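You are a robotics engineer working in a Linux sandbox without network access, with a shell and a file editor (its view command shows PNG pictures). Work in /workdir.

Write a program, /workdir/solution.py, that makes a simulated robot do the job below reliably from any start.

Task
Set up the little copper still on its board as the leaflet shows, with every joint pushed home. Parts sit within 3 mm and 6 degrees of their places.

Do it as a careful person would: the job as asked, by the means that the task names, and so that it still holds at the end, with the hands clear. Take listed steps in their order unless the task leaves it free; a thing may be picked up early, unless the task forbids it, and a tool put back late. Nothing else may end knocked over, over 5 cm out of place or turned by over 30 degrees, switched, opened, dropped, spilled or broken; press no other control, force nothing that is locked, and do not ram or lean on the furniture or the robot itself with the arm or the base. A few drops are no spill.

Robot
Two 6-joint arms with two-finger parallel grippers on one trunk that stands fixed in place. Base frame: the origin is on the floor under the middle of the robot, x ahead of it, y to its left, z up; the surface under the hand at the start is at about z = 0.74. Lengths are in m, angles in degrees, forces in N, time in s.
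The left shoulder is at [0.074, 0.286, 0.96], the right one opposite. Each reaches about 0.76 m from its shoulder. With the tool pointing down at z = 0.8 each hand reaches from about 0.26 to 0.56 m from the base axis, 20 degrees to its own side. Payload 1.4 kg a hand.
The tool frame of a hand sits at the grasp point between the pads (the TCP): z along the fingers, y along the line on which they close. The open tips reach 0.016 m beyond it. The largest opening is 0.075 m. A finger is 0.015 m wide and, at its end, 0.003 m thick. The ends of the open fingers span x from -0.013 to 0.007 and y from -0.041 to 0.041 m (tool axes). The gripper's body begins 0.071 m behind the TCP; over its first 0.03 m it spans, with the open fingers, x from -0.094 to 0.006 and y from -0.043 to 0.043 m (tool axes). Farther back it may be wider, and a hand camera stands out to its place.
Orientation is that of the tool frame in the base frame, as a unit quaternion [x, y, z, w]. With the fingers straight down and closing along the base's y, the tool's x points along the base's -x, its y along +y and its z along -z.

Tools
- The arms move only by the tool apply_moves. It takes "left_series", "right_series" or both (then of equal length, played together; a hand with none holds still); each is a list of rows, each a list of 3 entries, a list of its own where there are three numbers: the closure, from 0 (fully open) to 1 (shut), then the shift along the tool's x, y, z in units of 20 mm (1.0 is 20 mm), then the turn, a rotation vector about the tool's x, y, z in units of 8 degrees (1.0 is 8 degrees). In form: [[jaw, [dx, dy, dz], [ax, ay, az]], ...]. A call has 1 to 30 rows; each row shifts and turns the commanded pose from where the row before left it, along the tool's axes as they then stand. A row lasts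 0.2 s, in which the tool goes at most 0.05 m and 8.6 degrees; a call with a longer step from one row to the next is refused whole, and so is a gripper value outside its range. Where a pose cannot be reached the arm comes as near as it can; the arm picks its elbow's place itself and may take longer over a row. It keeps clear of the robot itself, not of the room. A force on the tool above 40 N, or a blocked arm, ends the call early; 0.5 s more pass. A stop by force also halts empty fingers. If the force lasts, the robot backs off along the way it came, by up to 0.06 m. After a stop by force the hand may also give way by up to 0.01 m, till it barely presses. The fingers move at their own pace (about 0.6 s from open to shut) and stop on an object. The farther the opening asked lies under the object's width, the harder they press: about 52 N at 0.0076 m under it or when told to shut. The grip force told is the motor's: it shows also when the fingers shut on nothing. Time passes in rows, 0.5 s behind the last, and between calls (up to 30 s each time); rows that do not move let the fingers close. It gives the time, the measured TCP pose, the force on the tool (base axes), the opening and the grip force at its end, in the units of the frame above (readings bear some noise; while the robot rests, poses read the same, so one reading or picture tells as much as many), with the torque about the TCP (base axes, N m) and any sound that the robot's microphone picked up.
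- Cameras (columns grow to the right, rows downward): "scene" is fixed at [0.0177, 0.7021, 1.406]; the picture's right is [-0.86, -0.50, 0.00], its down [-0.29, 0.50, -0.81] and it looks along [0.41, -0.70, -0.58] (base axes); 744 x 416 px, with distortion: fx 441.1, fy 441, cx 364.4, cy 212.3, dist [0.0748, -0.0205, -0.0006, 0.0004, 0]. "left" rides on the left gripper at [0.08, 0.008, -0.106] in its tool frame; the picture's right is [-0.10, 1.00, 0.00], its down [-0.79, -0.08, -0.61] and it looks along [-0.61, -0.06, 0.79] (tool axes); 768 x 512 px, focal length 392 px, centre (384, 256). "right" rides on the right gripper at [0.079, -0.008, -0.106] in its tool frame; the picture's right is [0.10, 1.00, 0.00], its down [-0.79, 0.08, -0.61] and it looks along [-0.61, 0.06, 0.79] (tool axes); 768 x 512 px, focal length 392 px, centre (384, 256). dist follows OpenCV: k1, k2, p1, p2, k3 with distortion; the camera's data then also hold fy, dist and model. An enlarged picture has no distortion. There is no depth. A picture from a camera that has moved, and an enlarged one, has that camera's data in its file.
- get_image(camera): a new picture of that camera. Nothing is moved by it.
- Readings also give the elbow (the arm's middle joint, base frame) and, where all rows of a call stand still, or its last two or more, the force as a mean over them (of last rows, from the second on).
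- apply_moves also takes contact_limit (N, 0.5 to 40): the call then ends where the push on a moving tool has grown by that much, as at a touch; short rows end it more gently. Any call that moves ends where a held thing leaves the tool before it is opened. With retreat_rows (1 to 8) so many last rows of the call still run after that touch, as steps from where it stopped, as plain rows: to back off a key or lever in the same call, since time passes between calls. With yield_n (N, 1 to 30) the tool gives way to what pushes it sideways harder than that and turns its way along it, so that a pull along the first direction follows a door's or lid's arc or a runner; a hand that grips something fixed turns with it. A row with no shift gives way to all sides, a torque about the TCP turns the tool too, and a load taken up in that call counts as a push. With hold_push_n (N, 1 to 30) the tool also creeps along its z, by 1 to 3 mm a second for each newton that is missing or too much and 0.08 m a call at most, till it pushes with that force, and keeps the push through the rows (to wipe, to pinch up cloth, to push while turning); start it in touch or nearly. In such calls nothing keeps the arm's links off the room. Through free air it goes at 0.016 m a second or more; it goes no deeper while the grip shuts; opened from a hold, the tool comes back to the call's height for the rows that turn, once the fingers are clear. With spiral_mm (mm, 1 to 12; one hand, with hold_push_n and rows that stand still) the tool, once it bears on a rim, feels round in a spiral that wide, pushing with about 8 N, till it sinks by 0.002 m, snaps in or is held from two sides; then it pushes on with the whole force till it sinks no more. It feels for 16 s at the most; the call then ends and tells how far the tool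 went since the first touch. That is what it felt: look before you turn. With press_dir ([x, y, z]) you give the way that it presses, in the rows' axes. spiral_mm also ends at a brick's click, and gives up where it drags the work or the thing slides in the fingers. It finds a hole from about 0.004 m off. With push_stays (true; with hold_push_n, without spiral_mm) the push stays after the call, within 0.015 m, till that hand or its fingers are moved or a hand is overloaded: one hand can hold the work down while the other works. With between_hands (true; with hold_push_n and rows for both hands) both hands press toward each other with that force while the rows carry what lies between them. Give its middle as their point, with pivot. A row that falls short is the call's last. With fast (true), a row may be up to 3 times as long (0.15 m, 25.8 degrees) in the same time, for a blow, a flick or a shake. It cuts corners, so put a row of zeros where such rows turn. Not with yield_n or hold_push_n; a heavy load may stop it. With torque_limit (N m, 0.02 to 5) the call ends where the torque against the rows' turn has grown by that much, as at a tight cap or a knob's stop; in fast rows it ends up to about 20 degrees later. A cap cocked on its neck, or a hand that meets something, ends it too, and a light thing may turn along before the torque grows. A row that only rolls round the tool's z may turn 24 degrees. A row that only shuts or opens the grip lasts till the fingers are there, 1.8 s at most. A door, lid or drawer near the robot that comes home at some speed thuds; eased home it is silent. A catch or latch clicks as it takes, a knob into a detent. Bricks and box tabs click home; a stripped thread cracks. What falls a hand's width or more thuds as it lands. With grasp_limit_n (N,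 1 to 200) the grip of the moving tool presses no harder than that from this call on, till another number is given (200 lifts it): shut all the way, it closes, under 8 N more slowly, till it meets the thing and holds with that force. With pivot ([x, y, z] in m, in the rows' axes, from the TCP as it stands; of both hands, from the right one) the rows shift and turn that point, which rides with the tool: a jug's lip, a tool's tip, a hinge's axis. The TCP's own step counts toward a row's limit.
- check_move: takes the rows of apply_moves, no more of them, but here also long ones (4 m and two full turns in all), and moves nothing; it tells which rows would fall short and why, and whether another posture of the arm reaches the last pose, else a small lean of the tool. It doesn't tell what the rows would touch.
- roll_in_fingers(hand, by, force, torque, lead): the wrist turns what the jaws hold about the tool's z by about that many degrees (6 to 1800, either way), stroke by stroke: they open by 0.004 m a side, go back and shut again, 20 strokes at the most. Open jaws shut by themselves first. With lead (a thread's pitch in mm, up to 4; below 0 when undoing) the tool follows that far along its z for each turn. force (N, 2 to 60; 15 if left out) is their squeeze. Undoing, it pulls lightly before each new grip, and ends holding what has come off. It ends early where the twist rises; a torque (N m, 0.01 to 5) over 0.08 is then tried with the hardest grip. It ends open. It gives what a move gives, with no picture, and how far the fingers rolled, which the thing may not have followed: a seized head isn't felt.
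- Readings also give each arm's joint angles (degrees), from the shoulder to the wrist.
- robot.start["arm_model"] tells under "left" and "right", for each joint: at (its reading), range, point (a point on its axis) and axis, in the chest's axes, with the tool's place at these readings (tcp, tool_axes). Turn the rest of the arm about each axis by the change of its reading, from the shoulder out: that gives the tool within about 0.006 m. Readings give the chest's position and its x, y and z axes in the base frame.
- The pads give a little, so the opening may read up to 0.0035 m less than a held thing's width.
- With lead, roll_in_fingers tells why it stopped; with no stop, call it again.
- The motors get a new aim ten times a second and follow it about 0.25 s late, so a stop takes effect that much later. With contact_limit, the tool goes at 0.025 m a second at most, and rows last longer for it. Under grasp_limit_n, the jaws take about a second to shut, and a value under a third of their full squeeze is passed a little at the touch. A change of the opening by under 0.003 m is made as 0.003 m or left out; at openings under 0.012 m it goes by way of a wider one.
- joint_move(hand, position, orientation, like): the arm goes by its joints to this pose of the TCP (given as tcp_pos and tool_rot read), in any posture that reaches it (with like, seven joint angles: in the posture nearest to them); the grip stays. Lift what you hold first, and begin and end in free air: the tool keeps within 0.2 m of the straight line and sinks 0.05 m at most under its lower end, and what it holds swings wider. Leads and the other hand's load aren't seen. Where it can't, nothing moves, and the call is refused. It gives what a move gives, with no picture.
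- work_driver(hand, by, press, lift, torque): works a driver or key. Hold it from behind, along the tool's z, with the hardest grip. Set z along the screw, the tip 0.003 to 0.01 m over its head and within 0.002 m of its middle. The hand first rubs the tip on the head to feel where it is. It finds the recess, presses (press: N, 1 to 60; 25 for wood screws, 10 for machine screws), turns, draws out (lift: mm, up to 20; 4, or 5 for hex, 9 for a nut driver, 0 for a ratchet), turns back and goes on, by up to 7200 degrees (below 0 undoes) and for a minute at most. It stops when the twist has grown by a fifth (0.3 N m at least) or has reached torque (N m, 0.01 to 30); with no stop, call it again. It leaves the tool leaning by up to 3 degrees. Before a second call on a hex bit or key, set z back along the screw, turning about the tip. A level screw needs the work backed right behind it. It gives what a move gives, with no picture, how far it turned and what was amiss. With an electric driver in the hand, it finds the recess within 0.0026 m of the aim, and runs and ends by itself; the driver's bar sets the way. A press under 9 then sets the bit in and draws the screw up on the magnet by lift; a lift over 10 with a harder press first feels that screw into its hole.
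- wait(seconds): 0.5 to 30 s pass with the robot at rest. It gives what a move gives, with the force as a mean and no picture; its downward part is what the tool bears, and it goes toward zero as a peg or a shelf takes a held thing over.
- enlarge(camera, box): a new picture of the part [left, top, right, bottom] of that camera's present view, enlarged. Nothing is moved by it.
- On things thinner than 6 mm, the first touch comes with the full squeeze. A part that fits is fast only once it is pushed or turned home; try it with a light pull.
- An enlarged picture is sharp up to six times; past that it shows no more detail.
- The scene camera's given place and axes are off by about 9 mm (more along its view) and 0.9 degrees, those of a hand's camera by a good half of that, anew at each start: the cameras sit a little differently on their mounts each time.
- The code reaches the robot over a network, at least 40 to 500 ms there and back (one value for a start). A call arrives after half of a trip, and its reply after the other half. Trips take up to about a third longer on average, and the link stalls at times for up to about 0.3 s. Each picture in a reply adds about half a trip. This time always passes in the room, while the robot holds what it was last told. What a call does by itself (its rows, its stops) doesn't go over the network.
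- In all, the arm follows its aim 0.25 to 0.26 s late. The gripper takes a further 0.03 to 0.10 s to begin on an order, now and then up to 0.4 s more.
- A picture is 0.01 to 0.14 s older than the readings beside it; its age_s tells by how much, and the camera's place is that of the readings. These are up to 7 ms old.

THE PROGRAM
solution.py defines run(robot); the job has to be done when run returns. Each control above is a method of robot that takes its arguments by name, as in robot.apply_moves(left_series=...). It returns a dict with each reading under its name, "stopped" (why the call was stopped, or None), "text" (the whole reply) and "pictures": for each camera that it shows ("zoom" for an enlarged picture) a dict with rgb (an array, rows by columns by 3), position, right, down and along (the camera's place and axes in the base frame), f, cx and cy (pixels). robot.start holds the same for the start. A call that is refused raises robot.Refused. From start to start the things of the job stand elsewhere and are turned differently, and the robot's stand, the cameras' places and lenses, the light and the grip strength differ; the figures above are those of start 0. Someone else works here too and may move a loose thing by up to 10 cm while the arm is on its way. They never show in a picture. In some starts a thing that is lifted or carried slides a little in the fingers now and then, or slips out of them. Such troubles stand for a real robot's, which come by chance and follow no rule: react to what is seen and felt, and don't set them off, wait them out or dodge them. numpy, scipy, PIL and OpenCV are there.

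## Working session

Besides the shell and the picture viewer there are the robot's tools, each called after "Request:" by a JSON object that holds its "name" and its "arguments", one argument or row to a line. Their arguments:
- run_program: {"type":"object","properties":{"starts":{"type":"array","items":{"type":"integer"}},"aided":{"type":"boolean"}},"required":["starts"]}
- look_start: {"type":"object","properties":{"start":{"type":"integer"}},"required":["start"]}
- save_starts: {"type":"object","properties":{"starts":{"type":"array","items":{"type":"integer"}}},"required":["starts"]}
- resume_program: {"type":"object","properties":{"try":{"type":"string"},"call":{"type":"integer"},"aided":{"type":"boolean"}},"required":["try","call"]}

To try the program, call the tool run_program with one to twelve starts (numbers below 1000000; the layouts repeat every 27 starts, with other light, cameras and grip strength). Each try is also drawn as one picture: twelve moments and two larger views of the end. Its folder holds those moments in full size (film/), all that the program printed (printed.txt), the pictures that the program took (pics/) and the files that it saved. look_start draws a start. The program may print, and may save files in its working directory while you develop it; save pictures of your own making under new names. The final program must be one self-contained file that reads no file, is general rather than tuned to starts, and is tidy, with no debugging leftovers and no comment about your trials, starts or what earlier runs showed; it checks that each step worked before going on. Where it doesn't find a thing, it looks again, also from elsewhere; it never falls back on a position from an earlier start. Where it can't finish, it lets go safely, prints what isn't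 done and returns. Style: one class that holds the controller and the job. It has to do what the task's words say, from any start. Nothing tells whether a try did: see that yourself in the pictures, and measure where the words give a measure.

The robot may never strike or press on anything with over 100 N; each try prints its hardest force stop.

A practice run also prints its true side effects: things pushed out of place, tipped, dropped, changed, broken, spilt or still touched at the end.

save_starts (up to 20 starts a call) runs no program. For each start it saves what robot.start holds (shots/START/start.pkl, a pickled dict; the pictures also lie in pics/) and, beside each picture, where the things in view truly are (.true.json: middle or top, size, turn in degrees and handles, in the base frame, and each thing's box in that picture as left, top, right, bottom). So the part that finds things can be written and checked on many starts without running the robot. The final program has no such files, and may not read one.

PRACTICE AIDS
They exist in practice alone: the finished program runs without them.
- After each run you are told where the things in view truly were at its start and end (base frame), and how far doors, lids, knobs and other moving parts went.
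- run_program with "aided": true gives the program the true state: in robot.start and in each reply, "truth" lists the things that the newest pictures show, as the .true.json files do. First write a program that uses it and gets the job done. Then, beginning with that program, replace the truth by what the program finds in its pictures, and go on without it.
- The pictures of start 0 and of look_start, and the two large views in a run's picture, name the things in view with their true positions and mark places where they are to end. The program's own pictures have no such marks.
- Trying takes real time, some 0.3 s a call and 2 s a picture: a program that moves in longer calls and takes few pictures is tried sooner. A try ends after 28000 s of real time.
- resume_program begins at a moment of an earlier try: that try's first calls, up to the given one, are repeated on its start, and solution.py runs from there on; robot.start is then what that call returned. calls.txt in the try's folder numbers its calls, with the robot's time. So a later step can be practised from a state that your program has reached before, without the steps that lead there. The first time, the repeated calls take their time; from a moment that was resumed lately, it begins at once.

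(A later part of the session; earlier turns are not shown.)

```bash
cd /workdir; cat src/84_handle.py
```

```text
    # ------------------------------------------------------------ taking and putting

    def shed(self, arm):
        """Lets go, as low as the hand can get, of a part that the shutting fingers have caught as it slipped."""
        tools = shifted(arm.tool.pose, np.outer(np.arange(0, -0.25, -0.005), UP))
        _, q, room = order_for(arm, tools)
        free = np.cumprod((room > 0) & (self.gaps(arm, q, tools, arm.width, self.around(arm)) > 5 * MM))
        self.slide(arm, tools[max(free.sum() - 1, 0)], 0.004, touch=6)
        self.open_to(arm, open_width(arm.width))

    def draw_back(self, arm):
        """Draws a hand out from among the things: straight up with a part, else the freest way."""
        arm.command, arm.bears = arm.reading, False
        if arm.jaw == 1 and arm.width > SHUT and not arm.holds:
            self.shed(arm)
        tool = arm.tool.pose
        direction = UP if arm.holds else self.way_in(arm, tool, arm.width, self.around(arm))[1]
        lengths = np.arange(0, PARTS[arm.holds].over + 0.011 if arm.holds else APPROACH + 0.011, 0.005)
        tools = shifted(tool, np.outer(lengths, direction))
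        gaps = self.gaps(arm, order_for(arm, tools)[1], tools, arm.width, self.around(arm), self.load_of(arm))
        if (best := np.minimum(gaps, 0.022).argmax()) > 0:
            self.slide(arm, tools[best], 0.008)

    def rise(self, arm):
        """Lifts a hand straight up, as far as it is free to go, out of the spaces in which things may lie unseen."""
        heights, load = np.arange(0, 0.2, 0.01), self.load_of(arm)
        tools = shifted(arm.tool.pose, np.outer(heights, UP))
        _, q, room = order_for(arm, tools)
        gaps, risks = (self.gaps(arm, q, tools, arm.width, things, load)
                       for things in (self.obstacles(), self.hazards()))
        gaps = np.minimum(gaps, self.gaps_to_other(arm, q, tools))
        free = np.cumprod((heights == 0) | ((room > 2 * DEG) & (gaps > min(gaps[0], 0.01) - MM))) > 0
        if (best := np.where(free, np.minimum(risks + 0.01 * heights, 0.01), -1).argmax()) > 0:
            self.slide(arm, tools[best])

    def sight_part(self, arm, name):
        """Looks at a part that is about to be taken, and makes sure that it is still there."""
        thing = self.things[name]
        if thing.parent is None:
            thing.prior = table_doubt(thing.mean, 3 * MM, 3 * DEG)
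        length, share = backing(self.look([arm])[1], name)
        if name in self.lost or (length > 100 and share < (0.4 * self.clarity[name] if thing.parent is None else 0.25)):
            self.lose(name)
            raise Trouble(f"the {name} is not where it was")
        return thing.pose

    def take(self, name, plan):
        """Brings the open fingers round a part, by sight, and shuts them."""
        arm, thing, grasp = plan.arm, self.things[name], plan.grasp
        thing.pose, thing.mean = thing.pose @ plan.twin, thing.mean @ plan.twin
        tool = thing.pose @ grasp.frame
        direction = self.way_in(arm, tool, open_width(grasp.width), self.around(arm))[1]
        self.set_empty(arm, open_width(grasp.width))
        with self.trying(arm, name, tool):
            self.travel(arm, shifted(tool, APPROACH * direction))
            near = shifted(self.sight_part(arm, name) @ grasp.frame, 0.018 * direction)
            self.slide(arm, near, touch=12)
            self.settle(arm, near, 1.0 * MM)
            tool = self.sight_part(arm, name) @ grasp.frame
            for _ in range(3):
                self.slide(arm, tool, 0.005, touch=8)
                if norm(difference(tool, arm.tool.pose)[:3]) < 3 * MM:
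                    break
                arm.command = arm.reading
            else:
                raise Trouble(f"the fingers met something on their way to the {name}")
            self.settle(arm, tool, 0.8 * MM)
            self.grip(arm, name, grasp)

    def pick(self, name, plan):
        """Takes a part and lifts it. If it then hangs by the very tips, it is put down to be taken anew."""
        arm, thing, lift = plan.arm, self.things[name], self.lift_for(name)
        self.park(self.other(arm))
        self.worker = arm
        self.take(name, plan)
        self.slide(arm, shifted(arm.tool.pose, lift), 0.008)
        self.look([arm])
        meant, middle = (apply(frame, plan.grasp.middle[None])[0]
                         for frame in (inverse(plan.grasp.frame), self.things[name].mean))
        log("on the pads", meant * 1000, "->", middle * 1000)  #DBG
        insecure = norm(middle - meant) > 3 * MM and (middle[2] > 13.5 * MM or middle[0] > 3.5 * MM)
        if insecure and thing.parent is None and self.retaken.count(name) < 2:
            self.retaken.append(name)
            if plan.cost < GOOD_ENOUGH:
                self.put_down(arm, thing.pose)
            else:
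                self.set_aside(arm)
            raise Trouble(f"the {name} has slid in the fingers")

    def pass_on(self, arm, plan):
        """Holds a part out in the air for the other hand to take it, and lets go of it."""
        name, held, taker = arm.holds, self.things[arm.holds], self.other(arm)
        self.travel(arm, self.tool_at(arm, plan.goal))
        self.look([arm])
        arm.holds, self.things[name] = None, body(held.pose, spread(6 * MM, 3 * DEG), body(np.eye(4)))
        try:
            self.take(name, plan.onward)
        finally:
            if not taker.holds:
                arm.holds, self.things[name] = name, held
                self.lost.discard(name)
        self.worker = taker
        self.open_and_leave(arm)
        self.look([taker])

    @contextmanager
    def trying(self, arm, name, tool):
        """Notes the tool's pose as one to avoid if the step fails while the part is still at hand."""
        try:
            yield
        except Trouble:
            if name not in self.lost:
                arm.failures.append(tool)
            raise

    def grip(self, arm, name, grasp):
        """Shuts the fingers on a part, which from then on rides with the tool."""
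        self.open_to(arm, 0.0, grasp_limit_n=grasp.force)
        self.call("wait", seconds=0.5)
        log("gripped", name, "width %.1f of %.1f" % (arm.width * 1000, grasp.width * 1000), difference(arm.tool.pose, self.things[name].pose @ grasp.frame) * 1000)  #DBG
        if not max(grasp.width - 4.5 * MM, 0.3 * grasp.width) < arm.width < grasp.width + 4 * MM:
            self.open_to(arm, open_width(grasp.width))
            raise Trouble(f"the fingers did not close on the {name} as they should")
        held = self.things[name] = body(self.things[name].pose, GRIP_DOUBT, arm.tool)
        held.mean[1, 3] -= apply(held.mean, grasp.middle[None])[0, 1]
        arm.holds, arm.grasp, arm.held_width, arm.spell = name, grasp, arm.width, arm.spell + 1

    def tool_at(self, arm, goal, height=0.0):
        """The tool's pose that has the held part at a height over the goal."""
        return shifted(goal, height * UP) @ inverse(self.things[arm.holds].mean)

    def height_over(self, arm, goal):
        return self.things[arm.holds].pose[2, 3] - goal[2, 3]

    def lower(self, arm, goal):
        """Lowers the held part straight down to the goal's height, or till it bears on something."""
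        for _ in range(3):
            drop = self.height_over(arm, goal) + 2 * MM
            if drop < 3.5 * MM or not self.slide(arm, shifted(arm.tool.pose, -drop * UP), 0.003, touch=8):
                break

    def press(self, arm):
        """Pushes the held part down, in steps that take back what the soft arm yields sideways, and eases off again."""
        rest = arm.reading
        for _ in range(3):
            deeper = nudged(arm.command,
                            difference(rest, arm.reading) * (1, 1, 0, 1, 1, 1) - np.r_[1.5 * MM * UP, 0, 0, 0])
            self.play(arm, np.array([arm.command, deeper, deeper]))
        log("pressed", arm.force, difference(arm.reading, rest) * np.repeat((1000, 1 / DEG), 3))  #DBG
        for _ in range(2):
            self.play(arm, np.array([arm.command, arm.reading, arm.reading]))

    def open_and_leave(self, arm):
        arm.holds, arm.bears, arm.spell = None, False, arm.spell + 1
        self.open_to(arm, release_width(arm.grasp.width))
        direction = self.way_in(arm, arm.tool.pose, arm.width, self.around(arm))[1]
        if self.slide(arm, shifted(arm.tool.pose, APPROACH * direction), 0.008):
            self.draw_back(arm)

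    def let_go(self, arm, thing):
        """Draws the hand away from the part that it holds, which is now thing."""
        self.things[arm.holds] = thing
        self.open_and_leave(arm)

    def put_down(self, arm, goal):
        """Sets the held part on the table."""
        name = arm.holds
        with self.trying(arm, name, self.tool_at(arm, goal)):
            self.travel(arm, self.tool_at(arm, goal, LIFT))
            self.look([arm])
            self.travel(arm, self.tool_at(arm, goal, LIFT))
        self.lower(arm, goal)
        self.let_go(arm, on_table(grounded(name, goal), 4 * MM, 4 * DEG))
        self.look([arm])

    def set_aside(self, arm):
        """Puts a held part on the table: so that it rests there if that can be done, else leaning as it does now."""
        name, thing = arm.holds, self.things[arm.holds]
        frames = pose(rot(2, np.arange(0, 360, 30) * DEG)) @ thing.pose
        goals = np.array([grounded(name, shifted(frame, spot - middle_of(name, frame)))
                          for spot in self.free_spots(name) for frame in frames])
        _, q, room = order_for(arm, goals @ inverse(thing.mean))
        handiest = np.argsort(strain(q, room) + 0.3 * norm(q - arm.q))[:24:3]
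        self.make_room(arm)
        for goal in ([plan.goal] if (plan := self.plan(name, aside=True)) else []) + list(goals[handiest]):
            if arm.holds:
                self.attempt(self.put_down, arm, goal)

    # ------------------------------------------------------------ seating

    def aligned(self, name, goal):
        """Of the poses that seat a part, the one nearest to goal."""
        seat = self.seat_of(name)
        if name in SYMMETRY:
            return min(seat @ twins(name, 1), key=lambda frame: norm(difference(frame, goal)[3:]))
        return pose(swing(goal[:3, 2], seat[:3, 2]) @ goal[:3, :3], seat[:3, 3])

    def centred(self, name, seat):
        """A seat, shifted within its play toward the part's place over the board, to keep the stack plumb."""
        back = (apply(self.things["board"].pose, place_on_board(name)[None])[0] - seat[:3, 3]) * (1, 1, 0)
        return shifted(seat, back * SOCKET_PLAY / max(norm(back), SOCKET_PLAY))

    def watch(self, arm, name, goal):
        """Brings the other hand's camera to where it sees the held part and its seat.

        Gives the arms to look with and the points to look at.
        """
        watcher, spec, thing = self.other(arm), PARTS[name], self.things[name]
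        points = shape_of(name).coarse
        feet = [apply(goal, points[(points[:, 2] < z + spec.entry + 0.004) & (x * points[:, 0] >= 0)]) for x, z in
                ([(1, 0.0), (-1, 0.021)] if name == "neck" else [(0, 0.0)])]
        if name == "worm":
            feet = [foot + 0.06 * UP for foot in feet]
        zone = np.vstack(feet)
        holder = unit((zone.mean(0) - (arm.tool.pose @ arm.mount)[:3, 3]))

        def worth(view):
            across = norm(np.cross(holder, unit(zone.mean(0) - lens_of(view)[:3, 3])))
            shares = [self.shown_share(view, base, self.things[base].pose, zone) for base in bases_of(name)]
            return 1.5 * across + 3 * self.shown_share(view, name, thing.pose) + 3 * min(shares)

        self.set_empty(watcher, 0.0)
        tool = self.vantage(watcher, zone.mean(0) + 0.015 * UP, (15, 42), (0.24, 0.42), worth)
        if tool is not None:
            self.travel(watcher, tool)
        return Rec(arms=[arm] if tool is None else [watcher, arm], zone=zone, grip=thing.mean)

    def look_closely(self, name, watch):
        return self.look(watch.arms, np.vstack([watch.zone, apply(self.things[name].pose, shape_of(name).coarse)]))

    def look_at_work(self, name, watch):
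        """Looks closely at a part and its seat, and makes sure that what it goes on is still there. Gives the views."""
        views, support = self.look_closely(name, watch)
        for base in bases_of(name):
            length, share = backing(support, base)
            if base in PARTS and length > 300 and share < 0.4:
                self.confirm(base, views)
            if base not in self.seated + ["board"] or "board" in self.lost:
                raise Trouble(f"the {base} is not where it was")
        return views

    def confirm(self, name, views):
        """Measures anew how a part sits on its base. If it does not show there, it counts as lost."""
        find = self.on_seat(name, views)
        self.lose(name)
        if find.support > 0.3:
            self.note(find)

    def line_up(self, arm, name, goal, height, watch):
        """Holds the part straight over its seat at a height, by sight. Gives the seat as last seen."""
        for _ in range(4):
            self.settle(arm, self.tool_at(arm, goal, height))
            self.look_at_work(name, watch)
            goal = self.centred(name, self.aligned(name, goal))
            miss = difference(shifted(goal, height * UP), self.things[name].pose)
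            log("line up", name, "h %.0f" % (height * 1000), "miss", miss[:3] * 1000, miss[3:] / DEG)  #DBG
            slid = difference(inverse(self.things[name].mean), inverse(watch.grip))
            if norm(slid[:3]) > 5 * MM or norm(slid[3:]) > 8 * DEG:
                tools = np.array([self.tool_at(arm, goal, share * height) for share in (0, 0.5, 1)])
                if self.nearness(arm, tools, arm.width, self.around(arm)) > GOOD_ENOUGH:
                    raise Trouble(f"the {name} has slid in the fingers")
            if norm(miss[:2]) < 1.5 * MM and abs(miss[2]) < 3 * MM and norm(miss[3:]) < 2 * DEG:
                break
        self.settle(arm, self.tool_at(arm, goal, height), 0.4 * MM)
        return goal

    def push_home(self, arm, name, goal, watch):
        """Lowers and presses the part into its seat, and takes the side load off. Gives how far off it then shows."""
        self.lower(arm, goal)
        log("touch", dbg_height(self, name, goal), arm.force)  #DBG
        arm.bears = True
        self.press(arm)
        self.settle(arm, shifted(arm.tool.pose, difference(goal, self.things[name].pose)[:3] * (1, 1, 0)), 0.6 * MM)
        self.things[name].prior = GRIP_DOUBT / 4
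        self.look_closely(name, watch)
        log("seen", dbg_height(self, name, goal))  #DBG
        off, arm.bears = difference(self.things[name].pose, self.aligned(name, goal)), False
        self.predict(arm)
        return off

    def seat(self, arm, name, goal):
        """Puts the held part in its place and pushes it home."""
        spec = PARTS[name]
        with self.trying(arm, name, self.tool_at(arm, goal)):
            self.travel(arm, self.tool_at(arm, goal, spec.over))
            watch = self.watch(arm, name, goal)
            goal = self.line_up(arm, name, goal, spec.over, watch)
            for allowed in (3 * MM, 3 * MM, spec.entry):
                low = self.tool_at(arm, goal, spec.entry + 4 * MM)
                self.slide(arm, low, 0.005, touch=10 if low[2, 3] < arm.tool.pose[2, 3] else None)
                goal = self.line_up(arm, name, goal, spec.entry + 4 * MM, watch)
                off = self.push_home(arm, name, goal, watch)
                if off[2] < allowed and norm(off[:2]) < 4 * MM and norm(off[3:]) < 6 * DEG:
                    break
            else:
                raise Trouble(f"the {name} does not go into its place")
            self.let_go(arm, body(self.aligned(name, goal), SEAT_DOUBT, self.things[spec.base]))
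            self.confirm(name, self.look_at_work(name, watch))
            log("released", dbg_height(self, name, goal), dbg_truth(self, name))  #DBG
            if name not in self.seated:
                raise Trouble(f"the {name} does not sit as it should")

    def on_seat(self, name, views):
        """The best find of a part on its seat or a little over it."""
        near = self.things[name].pose if name in self.things and self.things[name].pose[2, 2] > 0.9 else np.eye(4)
        seat, heights = self.aligned(name, near), np.arange(0, PARTS[name].entry + 4 * MM, 3.5 * MM)
        finds = [try_place(views, name, shifted(seat, height * UP), self.known([name]), SEAT_DOUBT)
                 for height in heights]
        find = max(finds, key=lambda find: find.support - 5 * abs(find.pose[2, 3] - seat[2, 3]))
        log("on seat", name, "len %.0f" % find.length, " ".join("%.2f@%.1f" % (f.support, (f.pose[2, 3] - seat[2, 3]) * 1000) for f in finds), difference(find.pose, seat) * np.repeat((1000, 1 / DEG), 3))  #DBG
        return find
```

```bash
cd /workdir; cat src/50_arm.py
```

```text
# ---------------------------------------------------------------- arms

SIDE = {"left": 1, "right": -1}
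OTHER = {"left": "right", "right": "left"}
JOINT_LOW = np.array([-148, -88, 2, -88, 2, -118]) * DEG
JOINT_HIGH = np.array([173, 118, 175, 88, 178, 118]) * DEG
UPPER_ARM, FOREARM, ELBOW_SET = 0.264, np.hypot(0.245, 0.06), np.arctan2(0.06, 0.245)
WRIST_LINK = 0.074
WRIST_TO_TCP = np.array([0.044, 0.0, 0.1663])
TOOL_AHEAD = np.array([[0.0, 0, 1], [0, 1, 0], [-1, 0, 0]])
FOLDED = np.array([0, -15, 80, 70, 90, 0]) * DEG
PARKED = np.array([-55, -10, 90, 70, 90, 0]) * DEG
FULL_OPENING, SHUT = 0.075, 2.5 * MM
FAR = 0.03
LOCAL_ERROR = spread(0.55 * MM, 0.13 * DEG)
HAND_BALLS = MM * np.array(
    [(x, y, -73, 19) for x in (-81, -57, -33, -9) for y in (-30, -10, 10, 30)] + [(-82, 0, -95, 24)]
    + [(-44, 0, z, 37) for z in (-105, -135)] + [(x, 0, -121, 13) for x in (0, 20, 40, 60)]
    + [(83, y, -116, 22) for y in (-13, 13)], float)
LINK_BALLS = np.array([(t, 0.05) for t in np.arange(0, 1.01, 0.2)] + [(t, 0.045) for t in np.arange(1.2, 2.01, 0.2)]
                      + [(2.5, 0.042), (3, 0.042), (4, 0.045)])


def arm_foot(hand):
    return np.array([0.06, 0.3 * SIDE[hand], 0.96])


def bearing(hand, point):
    """Direction and distance of a point, in plan, from the foot of an arm."""
    offset = np.asarray(point)[..., :2] - arm_foot(hand)[:2]
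    return np.arctan2(offset[..., 1], offset[..., 0]), norm(offset)


def tool_axes(heading, tilt, roll=0.0):
    """The tool leaning by tilt from straight down, its fingers toward heading."""
    return rot(2, heading) @ rot(1, np.pi / 2 - tilt) @ TOOL_AHEAD @ rot(2, roll)


def forward(hand, q):
    """For joint angles q: the tool's pose, and the places of shoulder, elbow, forearm end, wrist and wrist motor."""
    side = SIDE[hand]
    plane = rot(2, -side * q[..., 0])
    fore = q[..., 1] + q[..., 2] - ELBOW_SET
    pitch = q[..., 1] + q[..., 2] + q[..., 3] - np.pi / 2
    joints = [arm_foot(hand) + 0.02 * plane[..., 0]]
    for length, angle in ((UPPER_ARM, q[..., 1]), (FOREARM, fore), (WRIST_LINK, pitch + np.pi / 2), (0.06, pitch)):
        joints.append(joints[-1] + length * (np.sin(angle)[..., None] * plane[..., 0] + np.cos(angle)[..., None] * UP))
    axes = plane @ rot(1, pitch) @ rot(2, side * (q[..., 4] - np.pi / 2)) @ rot(0, -side * q[..., 5]) @ TOOL_AHEAD
    return pose(axes, joints[3] + axes @ WRIST_TO_TCP), np.stack(joints, -2)


def backward(hand, tool):
    """Joint angles for tool poses, and the room (radians) left to the nearest limit; below 0 is out of reach."""
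    side = SIDE[hand]
    wrist = tool[..., :3, 3] - tool[..., :3, :3] @ WRIST_TO_TCP - arm_foot(hand)
    heading = np.arctan2(wrist[..., 1], wrist[..., 0])
    a = rot(2, -heading) @ tool[..., :3, :3] @ TOOL_AHEAD.T
    pitch = wrap(np.arctan2(-a[..., 2, 0], a[..., 0, 0]) - np.pi / 2) + np.pi / 2
    sway, roll = np.arcsin(np.clip(a[..., 1, 0], -1, 1)), np.arctan2(-a[..., 1, 2], a[..., 1, 1])
    x = norm(wrist[..., :2]) - 0.02 - WRIST_LINK * np.cos(pitch)
    z = wrist[..., 2] + WRIST_LINK * np.sin(pitch)
    cos = (x * x + z * z - UPPER_ARM ** 2 - FOREARM ** 2) / (2 * UPPER_ARM * FOREARM)
    bend = np.arccos(np.clip(cos, -1, 1))
    upper = np.arctan2(x, z) - np.arctan2(FOREARM * np.sin(bend), UPPER_ARM + FOREARM * np.cos(bend))
    elbow = bend + ELBOW_SET
    nod = pitch - upper - elbow + np.pi / 2
    q = np.stack([-side * heading, upper, elbow, nod, np.pi / 2 + side * sway, -side * roll], -1)
    room = np.minimum(q - JOINT_LOW, JOINT_HIGH - q).min(-1)
    room = np.minimum(room, np.minimum(bend / 3, (70 * DEG - abs(sway))))
    room = np.minimum(room, (norm(wrist[..., :2]) - 0.05) * 5)
    return q, np.where(abs(cos) < 1, room, -1.0)


def fault_slopes(hand, q):
    """How far the tool is off its reading for each of an arm's possible faults, at their likely size."""
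    tool, joints = forward(hand, q)
    tip, foot, axes = tool[..., :3, 3], arm_foot(hand), np.moveaxis(tool[..., :3, :3], -1, 0)
    shoulder, elbow, forearm, wrist, motor = np.moveaxis(joints, -2, 0)
    across = rot(2, -SIDE[hand] * q[..., 0])[..., 1]
    hinges = [(UP, foot, 0.5), (across, shoulder, 1.0), (across, elbow, 0.6), (across, forearm, 2.6),
              (unit(motor - wrist), wrist, 1.5), (axes[2], wrist, 1.6)]
    hinges += [(axis, foot, 0.8) for axis in np.eye(3)] + [(axis, tip, 0.4) for axis in axes]
    slides = [(axis, 7.0) for axis in np.eye(3)] + [(axis, 2.5) for axis in axes]
    columns = [np.concatenate([np.cross(axis, tip - point), axis + 0 * tip], -1) * size * DEG
               for axis, point, size in hinges]
    columns += [np.concatenate([axis + 0 * tip, 0 * tip], -1) * size * MM for axis, size in slides]
    return np.stack(columns, -1)


def likeness(q, spell, sightings):
    """How much of the error that the faults leave unexplained a posture shares with sighted ones.

    A spell is a time with the same load, in which the error is more alike.
    """
    apart = (np.square(q[..., None, :] - np.reshape([s.q for s in sightings], (-1, 6))) * (1, 1, 1, 1, 1, 0.3)).sum(-1)
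    return np.exp(-apart / 0.5) * np.array([1 + 2 * (s.spell == spell) for s in sightings])


def learn_faults(arm):
    """Regresses the arm's error on all the sightings of its true pose."""
    if arm.sightings:
        arm.slopes = np.vstack([fault_slopes(arm.hand, s.q) for s in arm.sightings])
        alike = np.array([likeness(s.q, s.spell, arm.sightings) for s in arm.sightings])
        noise = block_diag(*[s.noise for s in arm.sightings])
        arm.gain = np.linalg.inv(arm.slopes @ arm.slopes.T + np.kron(alike, LOCAL_ERROR) + noise)
        arm.weights = arm.gain @ np.concatenate([s.error for s in arm.sightings])


def pose_error(arm, q):
    """The expected step from the tool's pose as read to its true pose."""
    local = likeness(q, arm.spell, arm.sightings) @ arm.weights.reshape(-1, 6) @ LOCAL_ERROR
    return fault_slopes(arm.hand, q) @ (arm.slopes.T @ arm.weights) + local


def pose_doubt(arm, q):
    slopes = fault_slopes(arm.hand, q)
    shared = slopes @ arm.slopes.T + np.kron(likeness(q, arm.spell, arm.sightings), LOCAL_ERROR)
    return slopes @ slopes.T + 3 * LOCAL_ERROR - shared @ arm.gain @ shared.T + spread(0.6 * MM, 0.15 * DEG)


def sighting(q, spell, reading, tool):
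    """What the pictures alone told of a fitted tool's error."""
    sharp = np.linalg.inv(tool.cov)
    noise = np.linalg.inv(sharp - np.linalg.inv(tool.prior) + np.linalg.inv(spread(0.05, 10 * DEG)))
    error = difference(tool.mean, reading) + noise @ sharp @ difference(tool.pose, tool.mean)
    return Rec(q=q, spell=spell, error=error, noise=noise + spread(0.25 * MM, 0.07 * DEG))


def true_tool(arm, q):
    return nudged(forward(arm.hand, q)[0], pose_error(arm, q))


def order_for(arm, tool):
    """The pose to command so that the tool truly gets to these poses, its joint angles and their room."""
    order = tool
    for _ in range(2):
        order = nudged(tool, -pose_error(arm, backward(arm.hand, order)[0]))
    return (order, *backward(arm.hand, order))


def strain(q, room):
    """A cost for postures near a limit, with a straight elbow or with a far turned wrist."""
    cost = 2 * np.clip(1 - room / (14 * DEG), 0, 1) ** 2 + 4 * np.clip(1 - room / (2.5 * DEG), 0, 1)
    cost = cost + 6 * np.clip(1 - (q[..., 2] - ELBOW_SET) / (20 * DEG), 0, 1)
    cost = cost + 0.5 * (q[..., 4] - np.pi / 2) ** 2 + 0.12 * q[..., 5] ** 2
    return np.where((room > 0.3 * DEG) & (abs(q[..., 0]) < 105 * DEG), cost, np.inf)


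def hand_pieces(tool, opening):
    """The hand as (shape name, pose) pairs."""
    return [("finger+", tool @ pose(position=(0, opening / 2, 0))),
            ("finger-", tool @ pose(position=(0, -opening / 2, 0))), ("palm", tool), ("lens", tool)]


@lru_cache(None)
def finger_points():
    points = []
    for z in (16, 13, 9, 5, 0, -6, -12, -19, -26, -33, -41, -49, -58):
        back, front, inner, outer = (np.interp(-z, -np.array(FINGER)[:, 0], column)
                                     for column in np.array(FINGER).T[1:])
        across = np.linspace(back, front, 2 + int((front - back) / (6 if z > -10 else 12)))
        points += [(x, y, z) for x in across for y in (inner, outer)]
    return np.array(points) * MM


def hand_balls(opening):
    """The hand as balls in the tool's frame, rows of x, y, z and radius; those of the fingers are points."""
    finger = np.c_[finger_points() + (0, opening / 2, 0), np.zeros(len(finger_points()))]
    return np.vstack([HAND_BALLS, finger, finger * (1, -1, 1, 1)])


def link_balls(hand, q):
    """The arm's links as balls: first those of the upper arm."""
    joints = forward(hand, q)[1]
    share = np.array([np.interp(LINK_BALLS[:, 0], range(5), column) for column in np.eye(5)]).T
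    centres = share @ joints
    return np.concatenate([centres, np.broadcast_to(LINK_BALLS[:, 1:], centres.shape[:-1] + (1,))], -1)


def arm_balls(hand, q, tool, opening, every):
    """A whole arm as balls, with only some of the fingers' points."""
    fingers = hand_balls(opening)[len(HAND_BALLS)::every]
    return np.concatenate([placed_balls(tool, np.vstack([HAND_BALLS, fingers])), link_balls(hand, q)], -2)


def placed_balls(frames, balls):
    centres = apply(frames, balls[:, :3])
    return np.concatenate([centres, np.broadcast_to(balls[:, 3:], centres.shape[:-1] + (1,))], -1)


def gap_to_things(balls, things):
    """The least gap (up to FAR) between each set of balls and the things, which are (name, pose) pairs."""
    flat = balls.reshape(-1, 4)
    gap, low, high = np.full(len(flat), FAR), flat[:, :3].min(0), flat[:, :3].max(0)
    for name, frame in things:
        shape = shape_of(name)
        middle = apply(frame, shape.middle[None])[0]
        if norm(middle - np.clip(middle, low, high)) < shape.radius + FAR + flat[:, 3].max():
            local = apply(inverse(frame), flat[:, :3])
            near = np.flatnonzero(np.maximum(shape.low - local, local - shape.high).max(1) < FAR + flat[:, 3])
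            if len(near):
                gap[near] = np.minimum(gap[near], distance(shape, local[near]) - flat[near, 3])
    return gap.reshape(balls.shape[:-1]).min(-1)


def gap_to_table(balls):
    return (balls[..., 2] - balls[..., 3]).min(-1) - TABLE_Z


def gap_between(balls, others):
    """The least gap between each set of balls and the matching set of others."""
    gap = np.inf
    for ball in np.moveaxis(others[..., None, :], -3, 0):
        offset = balls[..., :3] - ball[..., :3]
        gap = np.minimum(gap, (np.sqrt(dot(offset, offset)) - balls[..., 3] - ball[..., 3]).min(-1))
    return gap


def hand_mask(view, opening, margin):
    """The pixels of a hand camera's view that its own hand covers."""
    mask = np.zeros(view.size[::-1], np.uint8)
    for name, frame in hand_pieces(view.carrier.pose, opening)[:2]:
        for piece in SHAPES[name]:
            cover(view, mask, apply(frame, np.array(piece[1]) * MM))
    for half, front in ((opening / MM / 2 + 25, -58), (52, -66)):
        palm = [(x, y, z) for x in (-96, 6) for y in (-half, half) for z in (-85, front)]
        cover(view, mask, apply(view.carrier.pose, np.array(palm) * MM))
    return np.uint8(cv2.distanceTransform(1 - mask, cv2.DIST_L2, 3) <= margin * view.f / 0.11)


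def reachable(hand, q):
    again, room = backward(hand, forward(hand, q)[0])
    return (room > 0) & (norm(again - q) < DEG)


def displaced(hand, q, offsets):
    """The postures that have the tool shifted by offsets; where that is out of reach, only the shoulder lifts."""
    moved, room = backward(hand, shifted(forward(hand, q)[0], offsets))
    return np.where(room[..., None] > 2 * DEG, moved, q - 2.2 * offsets[..., 2:] * np.eye(6)[1])


def through(postures):
    """Closely spaced postures on the straight legs through some."""
    legs = [np.linspace(a, b, 2 + int((abs(b - a).max() + norm(b[:3] - a[:3])) / (3 * DEG)))[1:]
            for a, b in zip(postures, postures[1:])]
    return np.vstack([postures[0], *legs])


def free_nodes(hand, ends, groups, test):
    """The two ends, and of the groups of postures those that can be reached and pass the test."""
    nodes = np.vstack(groups)
    nodes = nodes[reachable(hand, nodes)]
    return np.vstack([ends, nodes[test(nodes)]])


def shortest_way(nodes, test, weights):
    """Postures that pass the test along a way over some of the nodes, from the first to the second, or None.

    The way is short, the more so near nodes of great weight. Legs that run near a failed posture are tried later.
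    """
    scale = (1, 1, 1, 0.5, 0.5, 0.3)
    lengths, passed = norm((nodes[:, None] - nodes) * scale), np.eye(len(nodes), dtype=bool)
    costs = (lengths + lengths ** 2 + 0.05) * (weights[:, None] + weights)
    for _ in range(300):
        reach, before = dijkstra(costs, indices=1, return_predecessors=True)
        if np.isinf(reach[0]):
            break
        path = [0]
        while path[-1] != 1:
            path.append(before[path[-1]])
        for a, b in zip(path, path[1:]):
            leg = through(nodes[[a, b]])[1:]
            if not passed[a, b] and len(failed := leg[~test(leg)]):
                away = norm((nodes - failed[len(failed) // 2]) * scale)
                costs[((away[:, None] + away - lengths) * lengths < 0.008) & ~passed] *= 1.5
                costs[a, b] = costs[b, a] = 0
                break
            passed[a, b] = passed[b, a] = True
        else:
            return through(nodes[path])
    return None


def rows_for(poses, jaw):
    """The rows of apply_moves that lead through commanded poses."""
    steps = inverse(poses[:-1]) @ poses[1:]
    return [[jaw, (step[:3, 3] / 0.02).tolist(), (rotvec(step[:3, :3]) / (8 * DEG)).tolist()] for step in steps]


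def between(start, end, count):
    """Poses on the straight way from start to end, without start."""
    return nudged(start, np.outer(np.arange(1, count + 1) / count, difference(end, start)))


def paced(poses, pace, ease):
    """Poses, one for each row, along a way: no step is over pace, and the first and last steps are shorter."""
    steps = [difference(b, a) for a, b in zip(poses, poses[1:])]
    effort = np.r_[0, np.cumsum([max(norm(s[:3]) / pace, norm(s[3:]) / min(7 * DEG, 5 * pace), 1e-9) for s in steps])]
    count = int(np.ceil(effort[-1] + 2 * ease))
    speed = np.minimum(np.minimum(np.arange(1, count + 1), np.arange(count, 0, -1)) / (ease + 1), 1)
    at = np.interp(np.cumsum(speed) / speed.sum() * effort[-1], effort, np.arange(len(poses)))
    index = np.minimum(at.astype(int), len(steps) - 1)
    return np.concatenate([poses[:1], nudged(poses[index], np.array(steps)[index] * (at - index)[:, None])])
```

```bash
cd /workdir; cat src/83_plan.py src/86_job.py src/10_head.py
```

```text
    # ------------------------------------------------------------ choosing grasps

    def place(self, name, frame, grasps, lift=LIFT * UP, opening=open_width, rough=False):
        """A pose of a part, with a cost for each hand, twin and grasp; nearness to things is added when it matters."""
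        frames = frame @ twins(name, 12 if rough else 36)
        tools = frames[:, None] @ np.array([grasp.frame for grasp in grasps])
        costs = np.full((2,) + tools.shape[:2], np.inf, np.float32)
        halves = np.array([open_width(grasp.width) / 2 for grasp in grasps])
        tip = halves * abs(tools[..., 2, 1]) - 0.016 * tools[..., 2, 2]
        likely = (tools[..., 2, 2] < 0.6) & (tools[..., 2, 3] - tip > TABLE_Z)
        likely[likely] = gap_to_table(placed_balls(tools[likely], HAND_BALLS[[0, 3, 12, 15, -2, -1]])) > 0
        tools = tools[likely]
        for cost, arm in zip(costs, self.arms.values()):
            if len(tools):
                posture = backward(arm.hand, tools) if rough else order_for(arm, tools)[1:]
                tried = [2 * np.exp(-np.square((tools - tool) * (2, 2, 2, 20)).sum((1, 2))) for tool in arm.failures]
                roll = abs(posture[0][:, 5] - arm.q[5]) * bool(arm.holds)
                cost[likely] = strain(*posture) + 2 * tools[:, 2, 1] ** 2 + 0.1 * roll + sum(tried)
        return Rec(name=name, frames=frames, costs=costs, least=costs.min(1), checked=np.isinf(costs), lift=lift,
                   opening=opening, fee=FEES["upright" if is_level(frame) else "lying"])

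    def nearness(self, arm, tools, opening, obstacles):
        """A cost for the nearness to things and limits on a way of the tool."""
        _, q, room = order_for(arm, tools)
        if room.min() < 0 or (gap := self.gaps(arm, q, tools, opening, obstacles).min()) < -0.5 * MM:
            return np.inf
        return np.interp(gap / MM, (-0.5, 1.1, 1.2, 4, 9), (8, 3, 0.6, 0.25, 0)) + 0.25 * strain(q, room).max()

    def way_in(self, arm, tool, opening, obstacles):
        """Where the open fingers best come from to a grasp, from above or from behind: its cost and direction."""
        above = unit(UP - tool[2, 1] * tool[:3, 1] - 0.15 * tool[:3, 2])
        best = (np.inf, -tool[:3, 2])
        for fee, direction in ((0.0, above), (0.3, unit(above - tool[:3, 2])), (0.4, -tool[:3, 2])):
            if fee < best[0]:
                tools = shifted(tool, np.outer((0, 0.008, 0.02, APPROACH), direction))
                best = min(best, (fee + self.nearness(arm, tools, opening, obstacles), direction),
                           key=lambda way: way[0])
        return best

    def check_grasp(self, place, hand, grasps, number):
        """Adds the cost of nearness for a grasp's best twin at a place. Gives whether that was still to do."""
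        index = (hand, place.costs[hand, :, number].argmin(), number)
        if place.checked[index]:
            return False
        arm, grasp, frame = list(self.arms.values())[hand], grasps[number], place.frames[index[1]]
        tool, obstacles = frame @ grasp.frame, self.obstacles([place.name])
        cost = self.nearness(arm, shifted(tool, np.outer((0, 0.5, 1), place.lift)), grasp.width, obstacles)
        if np.isfinite(cost):
            cost += self.way_in(arm, tool, place.opening(grasp.width), obstacles + [(place.name, frame)])[0]
        place.costs[hand, ~place.checked[hand, :, number], number] += 0.1 * min(cost, 2)
        place.costs[index] += cost
        place.checked[index], place.least[hand, number] = True, place.costs[hand, :, number].min()
        return True

    def seat_of(self, name):
        """The pose that a part has to end in."""
        if name == "neck":
            ends = [apply(self.things[n].pose, np.array([[0, 0, z * MM]]))[0] for n, z in (("dome", 49), ("worm", 70))]
            along = ends[1] - ends[0]
            return pose(rot(2, np.arctan2(along[1], along[0])), np.r_[np.mean(ends, 0)[:2], ends[0][2] - 21 * MM])
        return self.things[PARTS[name].base].pose @ PARTS[name].seat

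    def lift_for(self, name):
        """The step by which a part gets free: up out of its base, up from the table, or out from under the platform."""
        thing = self.things[name]
        if thing.parent is not None:
            return PARTS[name].over * UP
        covered = gap_to_things(points_of(name, shifted(thing.pose, 1.5 * LIFT * UP)), self.bulk[:1]) < MM
        return LIFT * (0.4 * UP + X if covered else UP)

    def free_spots(self, name):
        """Places on the table, handy for the arms, where a part may be put down for a new grasp."""
        spots = np.array([(x, y, TABLE_Z) for x in np.arange(0.3, 0.6, 0.02) for y in np.arange(-0.5, 0.51, 0.02)])
        balls = np.c_[spots + 0.015 * UP, np.full(len(spots), shape_of(name).radius + 0.005)]
        gap = gap_to_things(balls[:, None], self.obstacles([name]))
        chosen = []
        for wish in [(x, y) for x in (0.34, 0.48) for y in (-0.35, -0.15, 0.0, 0.15, 0.35)]:
            cost = np.where(gap > 0.005, norm(spots[:, :2] - wish) - 3 * gap, np.inf)
            if cost.min() < 0.1 and all(norm(spots[cost.argmin()] - spot) > 0.05 for spot in chosen):
                chosen.append(spots[cost.argmin()])
        return chosen

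    def stops_for(self, name, grasps):
        """The places in which a part may be laid on the table to be taken anew."""
        return [self.place(name, standing(*spot[:2], yaw) @ rest, grasps, rough=True)
                for spot in self.free_spots(name) for rest in resting_poses(name)
                for yaw in np.arange(0, 1 if is_level(rest) and name not in SYMMETRY else 360, 45) * DEG]

    def route(self, start, seat, stops, grasps, own, limit):
        """The cheapest route and its cost; what it rests on is checked, unless that cost is over the limit."""
        for _ in range(4000):
            cost, legs = cheapest_route(start, seat, stops, own)
            if cost > limit or not any([self.check_grasp(place, hand, grasps, number)
                                        for hand, number, *places in legs for place in places]):
                return cost, legs
        return np.inf, []

    def meeting_cost(self, name, frame, arms, tools, grasps):
        """A cost for the nearness of two hands that are on one part in the air, to each other and to all else."""
        obstacles, widths = self.obstacles([name]), [open_width(grasp.width) for grasp in grasps]
        balls = [arm_balls(arm.hand, backward(arm.hand, tool)[0], tool, width, 3)
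                 for arm, tool, width in zip(arms, tools, widths)]
        apart = gap_between(*balls)
        balls = np.vstack(balls + [points_of(name, frame)])
        if apart < 0.012 or min(gap_to_things(balls, obstacles), gap_to_table(balls)) < 0.025:
            return np.inf
        obstacles.append((name, frame))
        return np.interp(apart, (0.012, 0.035), (1.5, 0)) + sum(
            self.way_in(arms[k], tools[k], widths[k], obstacles + hand_pieces(tools[1 - k], widths[1 - k]))[0]
            for k in (0, 1))

    def pairs_apart(self, name, grasps, ends, own):
        """Random pairs of grasps, cheap at the two ends, that leave room for two hands; and the second's twins."""
        odds = [np.exp(-0.7 * np.float64(own + place.least[hand])) for place, hand in ends]
        if not all(map(np.sum, odds)):
            return [], []
        numbers = np.array([self.random.choice(len(grasps), 6000, p=chance / chance.sum()) for chance in odds]).T
        holds = np.array([grasp.frame for grasp in grasps])[numbers]
        turns = self.random.choice(twins(name, 12), len(numbers))
        balls = np.vstack([HAND_BALLS, hand_balls(0.03)[len(HAND_BALLS)::24]])
        apart = gap_between(placed_balls(holds[:, 0], balls), placed_balls(turns @ holds[:, 1], balls)) > 0.018
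        return numbers[apart], turns[apart]

    def hand_over(self, hand, start, seat, grasps, own, best):
        """The cheapest of the best plan so far and of many random ways to pass the part on in the air."""
        name, count, uniform = start.name, 30000, self.random.uniform
        arms, ends = list(self.arms.values())[::1 - 2 * hand], [(start, hand), (seat, 1 - hand)]
        numbers, turns = self.pairs_apart(name, grasps, ends, own)
        if not len(numbers):
            return best
        chosen = self.random.integers(len(numbers), size=count)
        numbers, turns = numbers[chosen], turns[chosen]
        holds = np.array([grasp.frame for grasp in grasps])[numbers]
        axes = tool_axes(SIDE[arms[0].hand] * uniform(-1.9, 0.3, count), uniform(0, 1.8, count), uniform(-2, 2, count))
        frames = pose(axes, uniform((0.28, -0.2, 0.82), (0.52, 0.2, 1.0), (count, 3))) @ inverse(holds[:, 0])
        tools = np.stack([frames @ holds[:, 0], frames @ turns @ holds[:, 1]], 1)
        in_air = FEES["hand-over"] + 5 * (tools[:, 0, 2, 3] - 0.82) + sum(
            0.5 * strain(*backward(arm.hand, tools[:, k])) for k, arm in enumerate(arms))

        def total(k):
            return in_air[k] + sum(own[n] + place.least[side, n] for (place, side), n in zip(ends, numbers[k].T))

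        for k in np.argsort(total(np.arange(count)))[:1500]:
            if total(k) < best.cost:
                in_air[k] += self.meeting_cost(name, frames[k], arms, tools[k], [grasps[n] for n in numbers[k]])
            while total(k) < best.cost:
                if not any([self.check_grasp(place, side, grasps, n) for (place, side), n in zip(ends, numbers[k])]):
                    onward = Rec(arm=arms[1], grasp=grasps[numbers[k, 1]], twin=turns[k])
                    best = Rec(cost=total(k), hand=hand, number=numbers[k, 0], goal=frames[k], to="hand", onward=onward)
        return best

    def first_place(self, name):
        """A part's grasps, their own costs and its present place; if it is held, only its grasp will do there."""
        thing, grasps, arm = self.things[name], grasps_of(name), self.holder()
        if arm:
            grasps = grasps + [altered(arm.grasp, frame=inverse(thing.mean))]
        start = self.place(name, thing.pose, grasps, self.lift_for(name))
        if arm:
            start.checked[:], start.least[:], start.least[list(SIDE).index(arm.hand), -1] = True, np.inf, 0.0
        return grasps, np.array([grasp.cost for grasp in grasps], np.float32), start

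    def plan(self, name, aside=False):
        """Chooses hand and grasp for a part, and where it goes: to its seat, or to the table or the other hand first.

        A part that is to be set aside goes to the table. Gives None if there is no way.
        """
        (grasps, own, start), best = self.first_place(name), Rec(cost=np.inf, hand=None)

        def better(end, stops, limit):
            cost, legs = self.route(start, end, stops, grasps, own, limit)
            if cost >= limit:
                return best
            hand, number, _, put = legs[0]
            return Rec(cost=cost + aside * end.fee, hand=hand, number=number,
                       to="table" if aside or put is not end else "seat",
                       goal=put.frames[put.costs[hand, :, number].argmin()])

        if aside:
            for stop in self.stops_for(name, grasps):
                best = better(stop, [], best.cost - stop.fee)
        else:
            seat = self.place(name, self.seat_of(name), grasps, PARTS[name].over * UP, release_width)
            best = better(seat, [], GOOD_ENOUGH)
            if best.hand is None:
                for hand in (0, 1):
                    best = self.hand_over(hand, start, seat, grasps, own, best)
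                best = better(seat, self.stops_for(name, grasps), best.cost)
        if best.hand is None:
            return None
        best.arm, best.grasp = list(self.arms.values())[best.hand], grasps[best.number]
        best.twin = inverse(self.things[name].pose) @ start.frames[start.costs[best.hand, :, best.number].argmin()]
        dbg_plan(self, name, best)  #DBG
        return best

    def grasp_cost(self, name):
        """The cost of the cheapest grasp of a part where it lies."""
        grasps, own, start = self.first_place(name)
        while True:
            costs = own + start.least
            hand, number = np.unravel_index(costs.argmin(), costs.shape)
            if not self.check_grasp(start, hand, grasps, number):
                return costs.min()

    def barred_parts(self):
        """The parts that can be grasped now, but hardly once the parts before them are in their places."""
        things, later = self.things, {}
        self.things = dict(things)
        for name in PARTS:
            if name in self.known() and name != "neck":
                later[name] = self.grasp_cost(name)
            self.things[name] = body(self.seat_of(name))
        self.things = things
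        log("later", {n: round(float(c), 1) for n, c in later.items()})  #DBG
        return [name for name, cost in later.items()
                if cost > GOOD_ENOUGH and cost > self.grasp_cost(name) + GOOD_ENOUGH]

    # ------------------------------------------------------------ the job

    def next_part(self):
        return next((name for name in PARTS if name not in self.seated), None)

    def trace(self, name):
        """Looks once for a thing that is not needed now but may lie in the way; if it does not show, forgets it."""
        self.attempt(self.refind, name)
        if name in self.lost:
            self.lost.remove(name)
            del self.things[name]

    def advance(self, name):
        """Takes the next step with a part: finds it, or takes it to its place or to a stop on the way there."""
        if "board" not in self.known():
            return self.refind("board")
        if not self.holder():
            if name not in self.known():
                return self.refind(name)
            if self.lost:
                return self.trace(min(self.lost))
            plan = self.plan(name, aside=name in self.barred)
            if plan is None:
                self.lose(name)
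                raise Trouble(f"no grasp takes the {name} to its place")
            self.pick(name, plan)
        self.make_room(arm := self.holder())
        if not arm.holds:
            raise Trouble(f"the {name} slipped out of the {arm.hand} hand")
        plan = self.plan(name) if arm.holds == name and name not in self.barred else None
        if plan is None:
            self.barred = [other for other in self.barred if other != name]
            return self.set_aside(arm)
        if plan.to == "seat":
            return self.seat(arm, name, plan.goal)
        return self.pass_on(arm, plan) if plan.to == "hand" else self.put_down(arm, plan.goal)

    def attempt(self, step, *arguments):
        """Runs a step. Gives what went wrong, or None."""
        try:
            step(*arguments)
        except (Trouble, self.robot.Refused, np.linalg.LinAlgError) as trouble:
            log("TROUBLE", step.__name__, trouble)  #DBG
            return str(trouble)
        return None

    def recover(self, again):
        """Gets the hands clear after a trouble; if it is the same trouble again, the empty ones go out of the way."""
        self.call("wait", seconds=1)
        for arm in sorted(self.arms.values(), key=lambda arm: bool(arm.holds)):
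            self.attempt(self.draw_back, arm)
            if again and not arm.holds:
                self.attempt(self.park, arm)

    def assemble(self):
        """Keeps at the first part that is not home till all are; the barred ones are brought near beforehand."""
        steps, troubles = [], [None]
        while name := next(iter(self.barred), self.next_part()):
            if name not in steps:
                dbg_save(self, name)  #DBG
                for arm in self.arms.values():
                    arm.failures.clear()
            steps.append(name)
            if steps.count(name) > TRIES or troubles.count(NOT_SEEN.format(name)) > 1:
                raise Trouble(troubles[-1] or f"the {name} could not be taken in a way that fits its place")
            if trouble := self.attempt(self.advance, name):
                self.recover(trouble == troubles[-1])
                troubles.append(trouble)

    def inspect(self):
        """Looks at the whole still from both sides, and makes sure that the parts which show are still home."""
        points = np.vstack([apply(self.things[name].pose, shape_of(name).coarse) for name in PARTS])
        for arm in self.arms.values():
            self.set_empty(arm, 0.0)
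            tool = self.vantage(arm, points.mean(0), (10, 35), (0.3, 0.45), lambda view: sum(
                self.shown_share(view, name, self.things[name].pose) for name in PARTS), 10)
            if tool is not None:
                self.attempt(self.travel, arm, tool)
        support = self.look(list(self.arms.values()), points)[1]
        for name in PARTS:
            length, share = backing(support, name)
            if length > 600 and share < 0.3:
                self.seated.remove(name)

    def build(self):
        if dbg_resume(self): return self.assemble(), self.inspect()  #DBG
        self.find_things(self.survey())
        for name in [*PARTS, *FIXTURES]:
            if name not in self.known():
                self.trace(name)
        self.barred = self.barred_parts()
        self.assemble()
        self.inspect()

    def work(self):
        trouble = self.attempt(self.build)
        if self.holder():
            self.set_aside(self.holder())
        if arm := self.holder():
            self.attempt(self.lower, arm, standing(0, 0))
            self.attempt(self.open_and_leave, arm)
        for arm in self.arms.values():
            self.attempt(self.park, arm)
        missing = [name for name in PARTS if name not in self.seated]
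        if missing:
            print(f"Not done: {', '.join(missing)} not in place" + (f" ({trouble})." if trouble else "."))
        else:
            print("The still is set up." + (f" The last look failed: {trouble}." if trouble else ""))


def run(robot):
    return dbg_run(StillBuilder(robot))  #DBG
    StillBuilder(robot).work()
"""Sets up the copper still on its board, in the order of the leaflet.

The arms' readings are only roughly right, so the work is guided by sight: shape models
of the parts are fitted to the edges in the pictures, together with the cameras' poses.
One hand holds a part while the other hand's camera watches it being lined up.
"""
from contextlib import contextmanager
from functools import lru_cache
from itertools import product
from types import SimpleNamespace as Rec

import cv2
import numpy as np
from scipy.linalg import block_diag
from scipy.sparse.csgraph import dijkstra
from scipy.spatial import ConvexHull
from scipy.spatial.transform import Rotation

MM = 0.001
DEG = np.pi / 180
TABLE_Z = 0.74
UP = np.array([0.0, 0.0, 1.0])
BALL = np.array([v / np.linalg.norm(v) for v in np.mgrid[-1:2, -1:2, -1:2].reshape(3, -1).T if v.any()])
```

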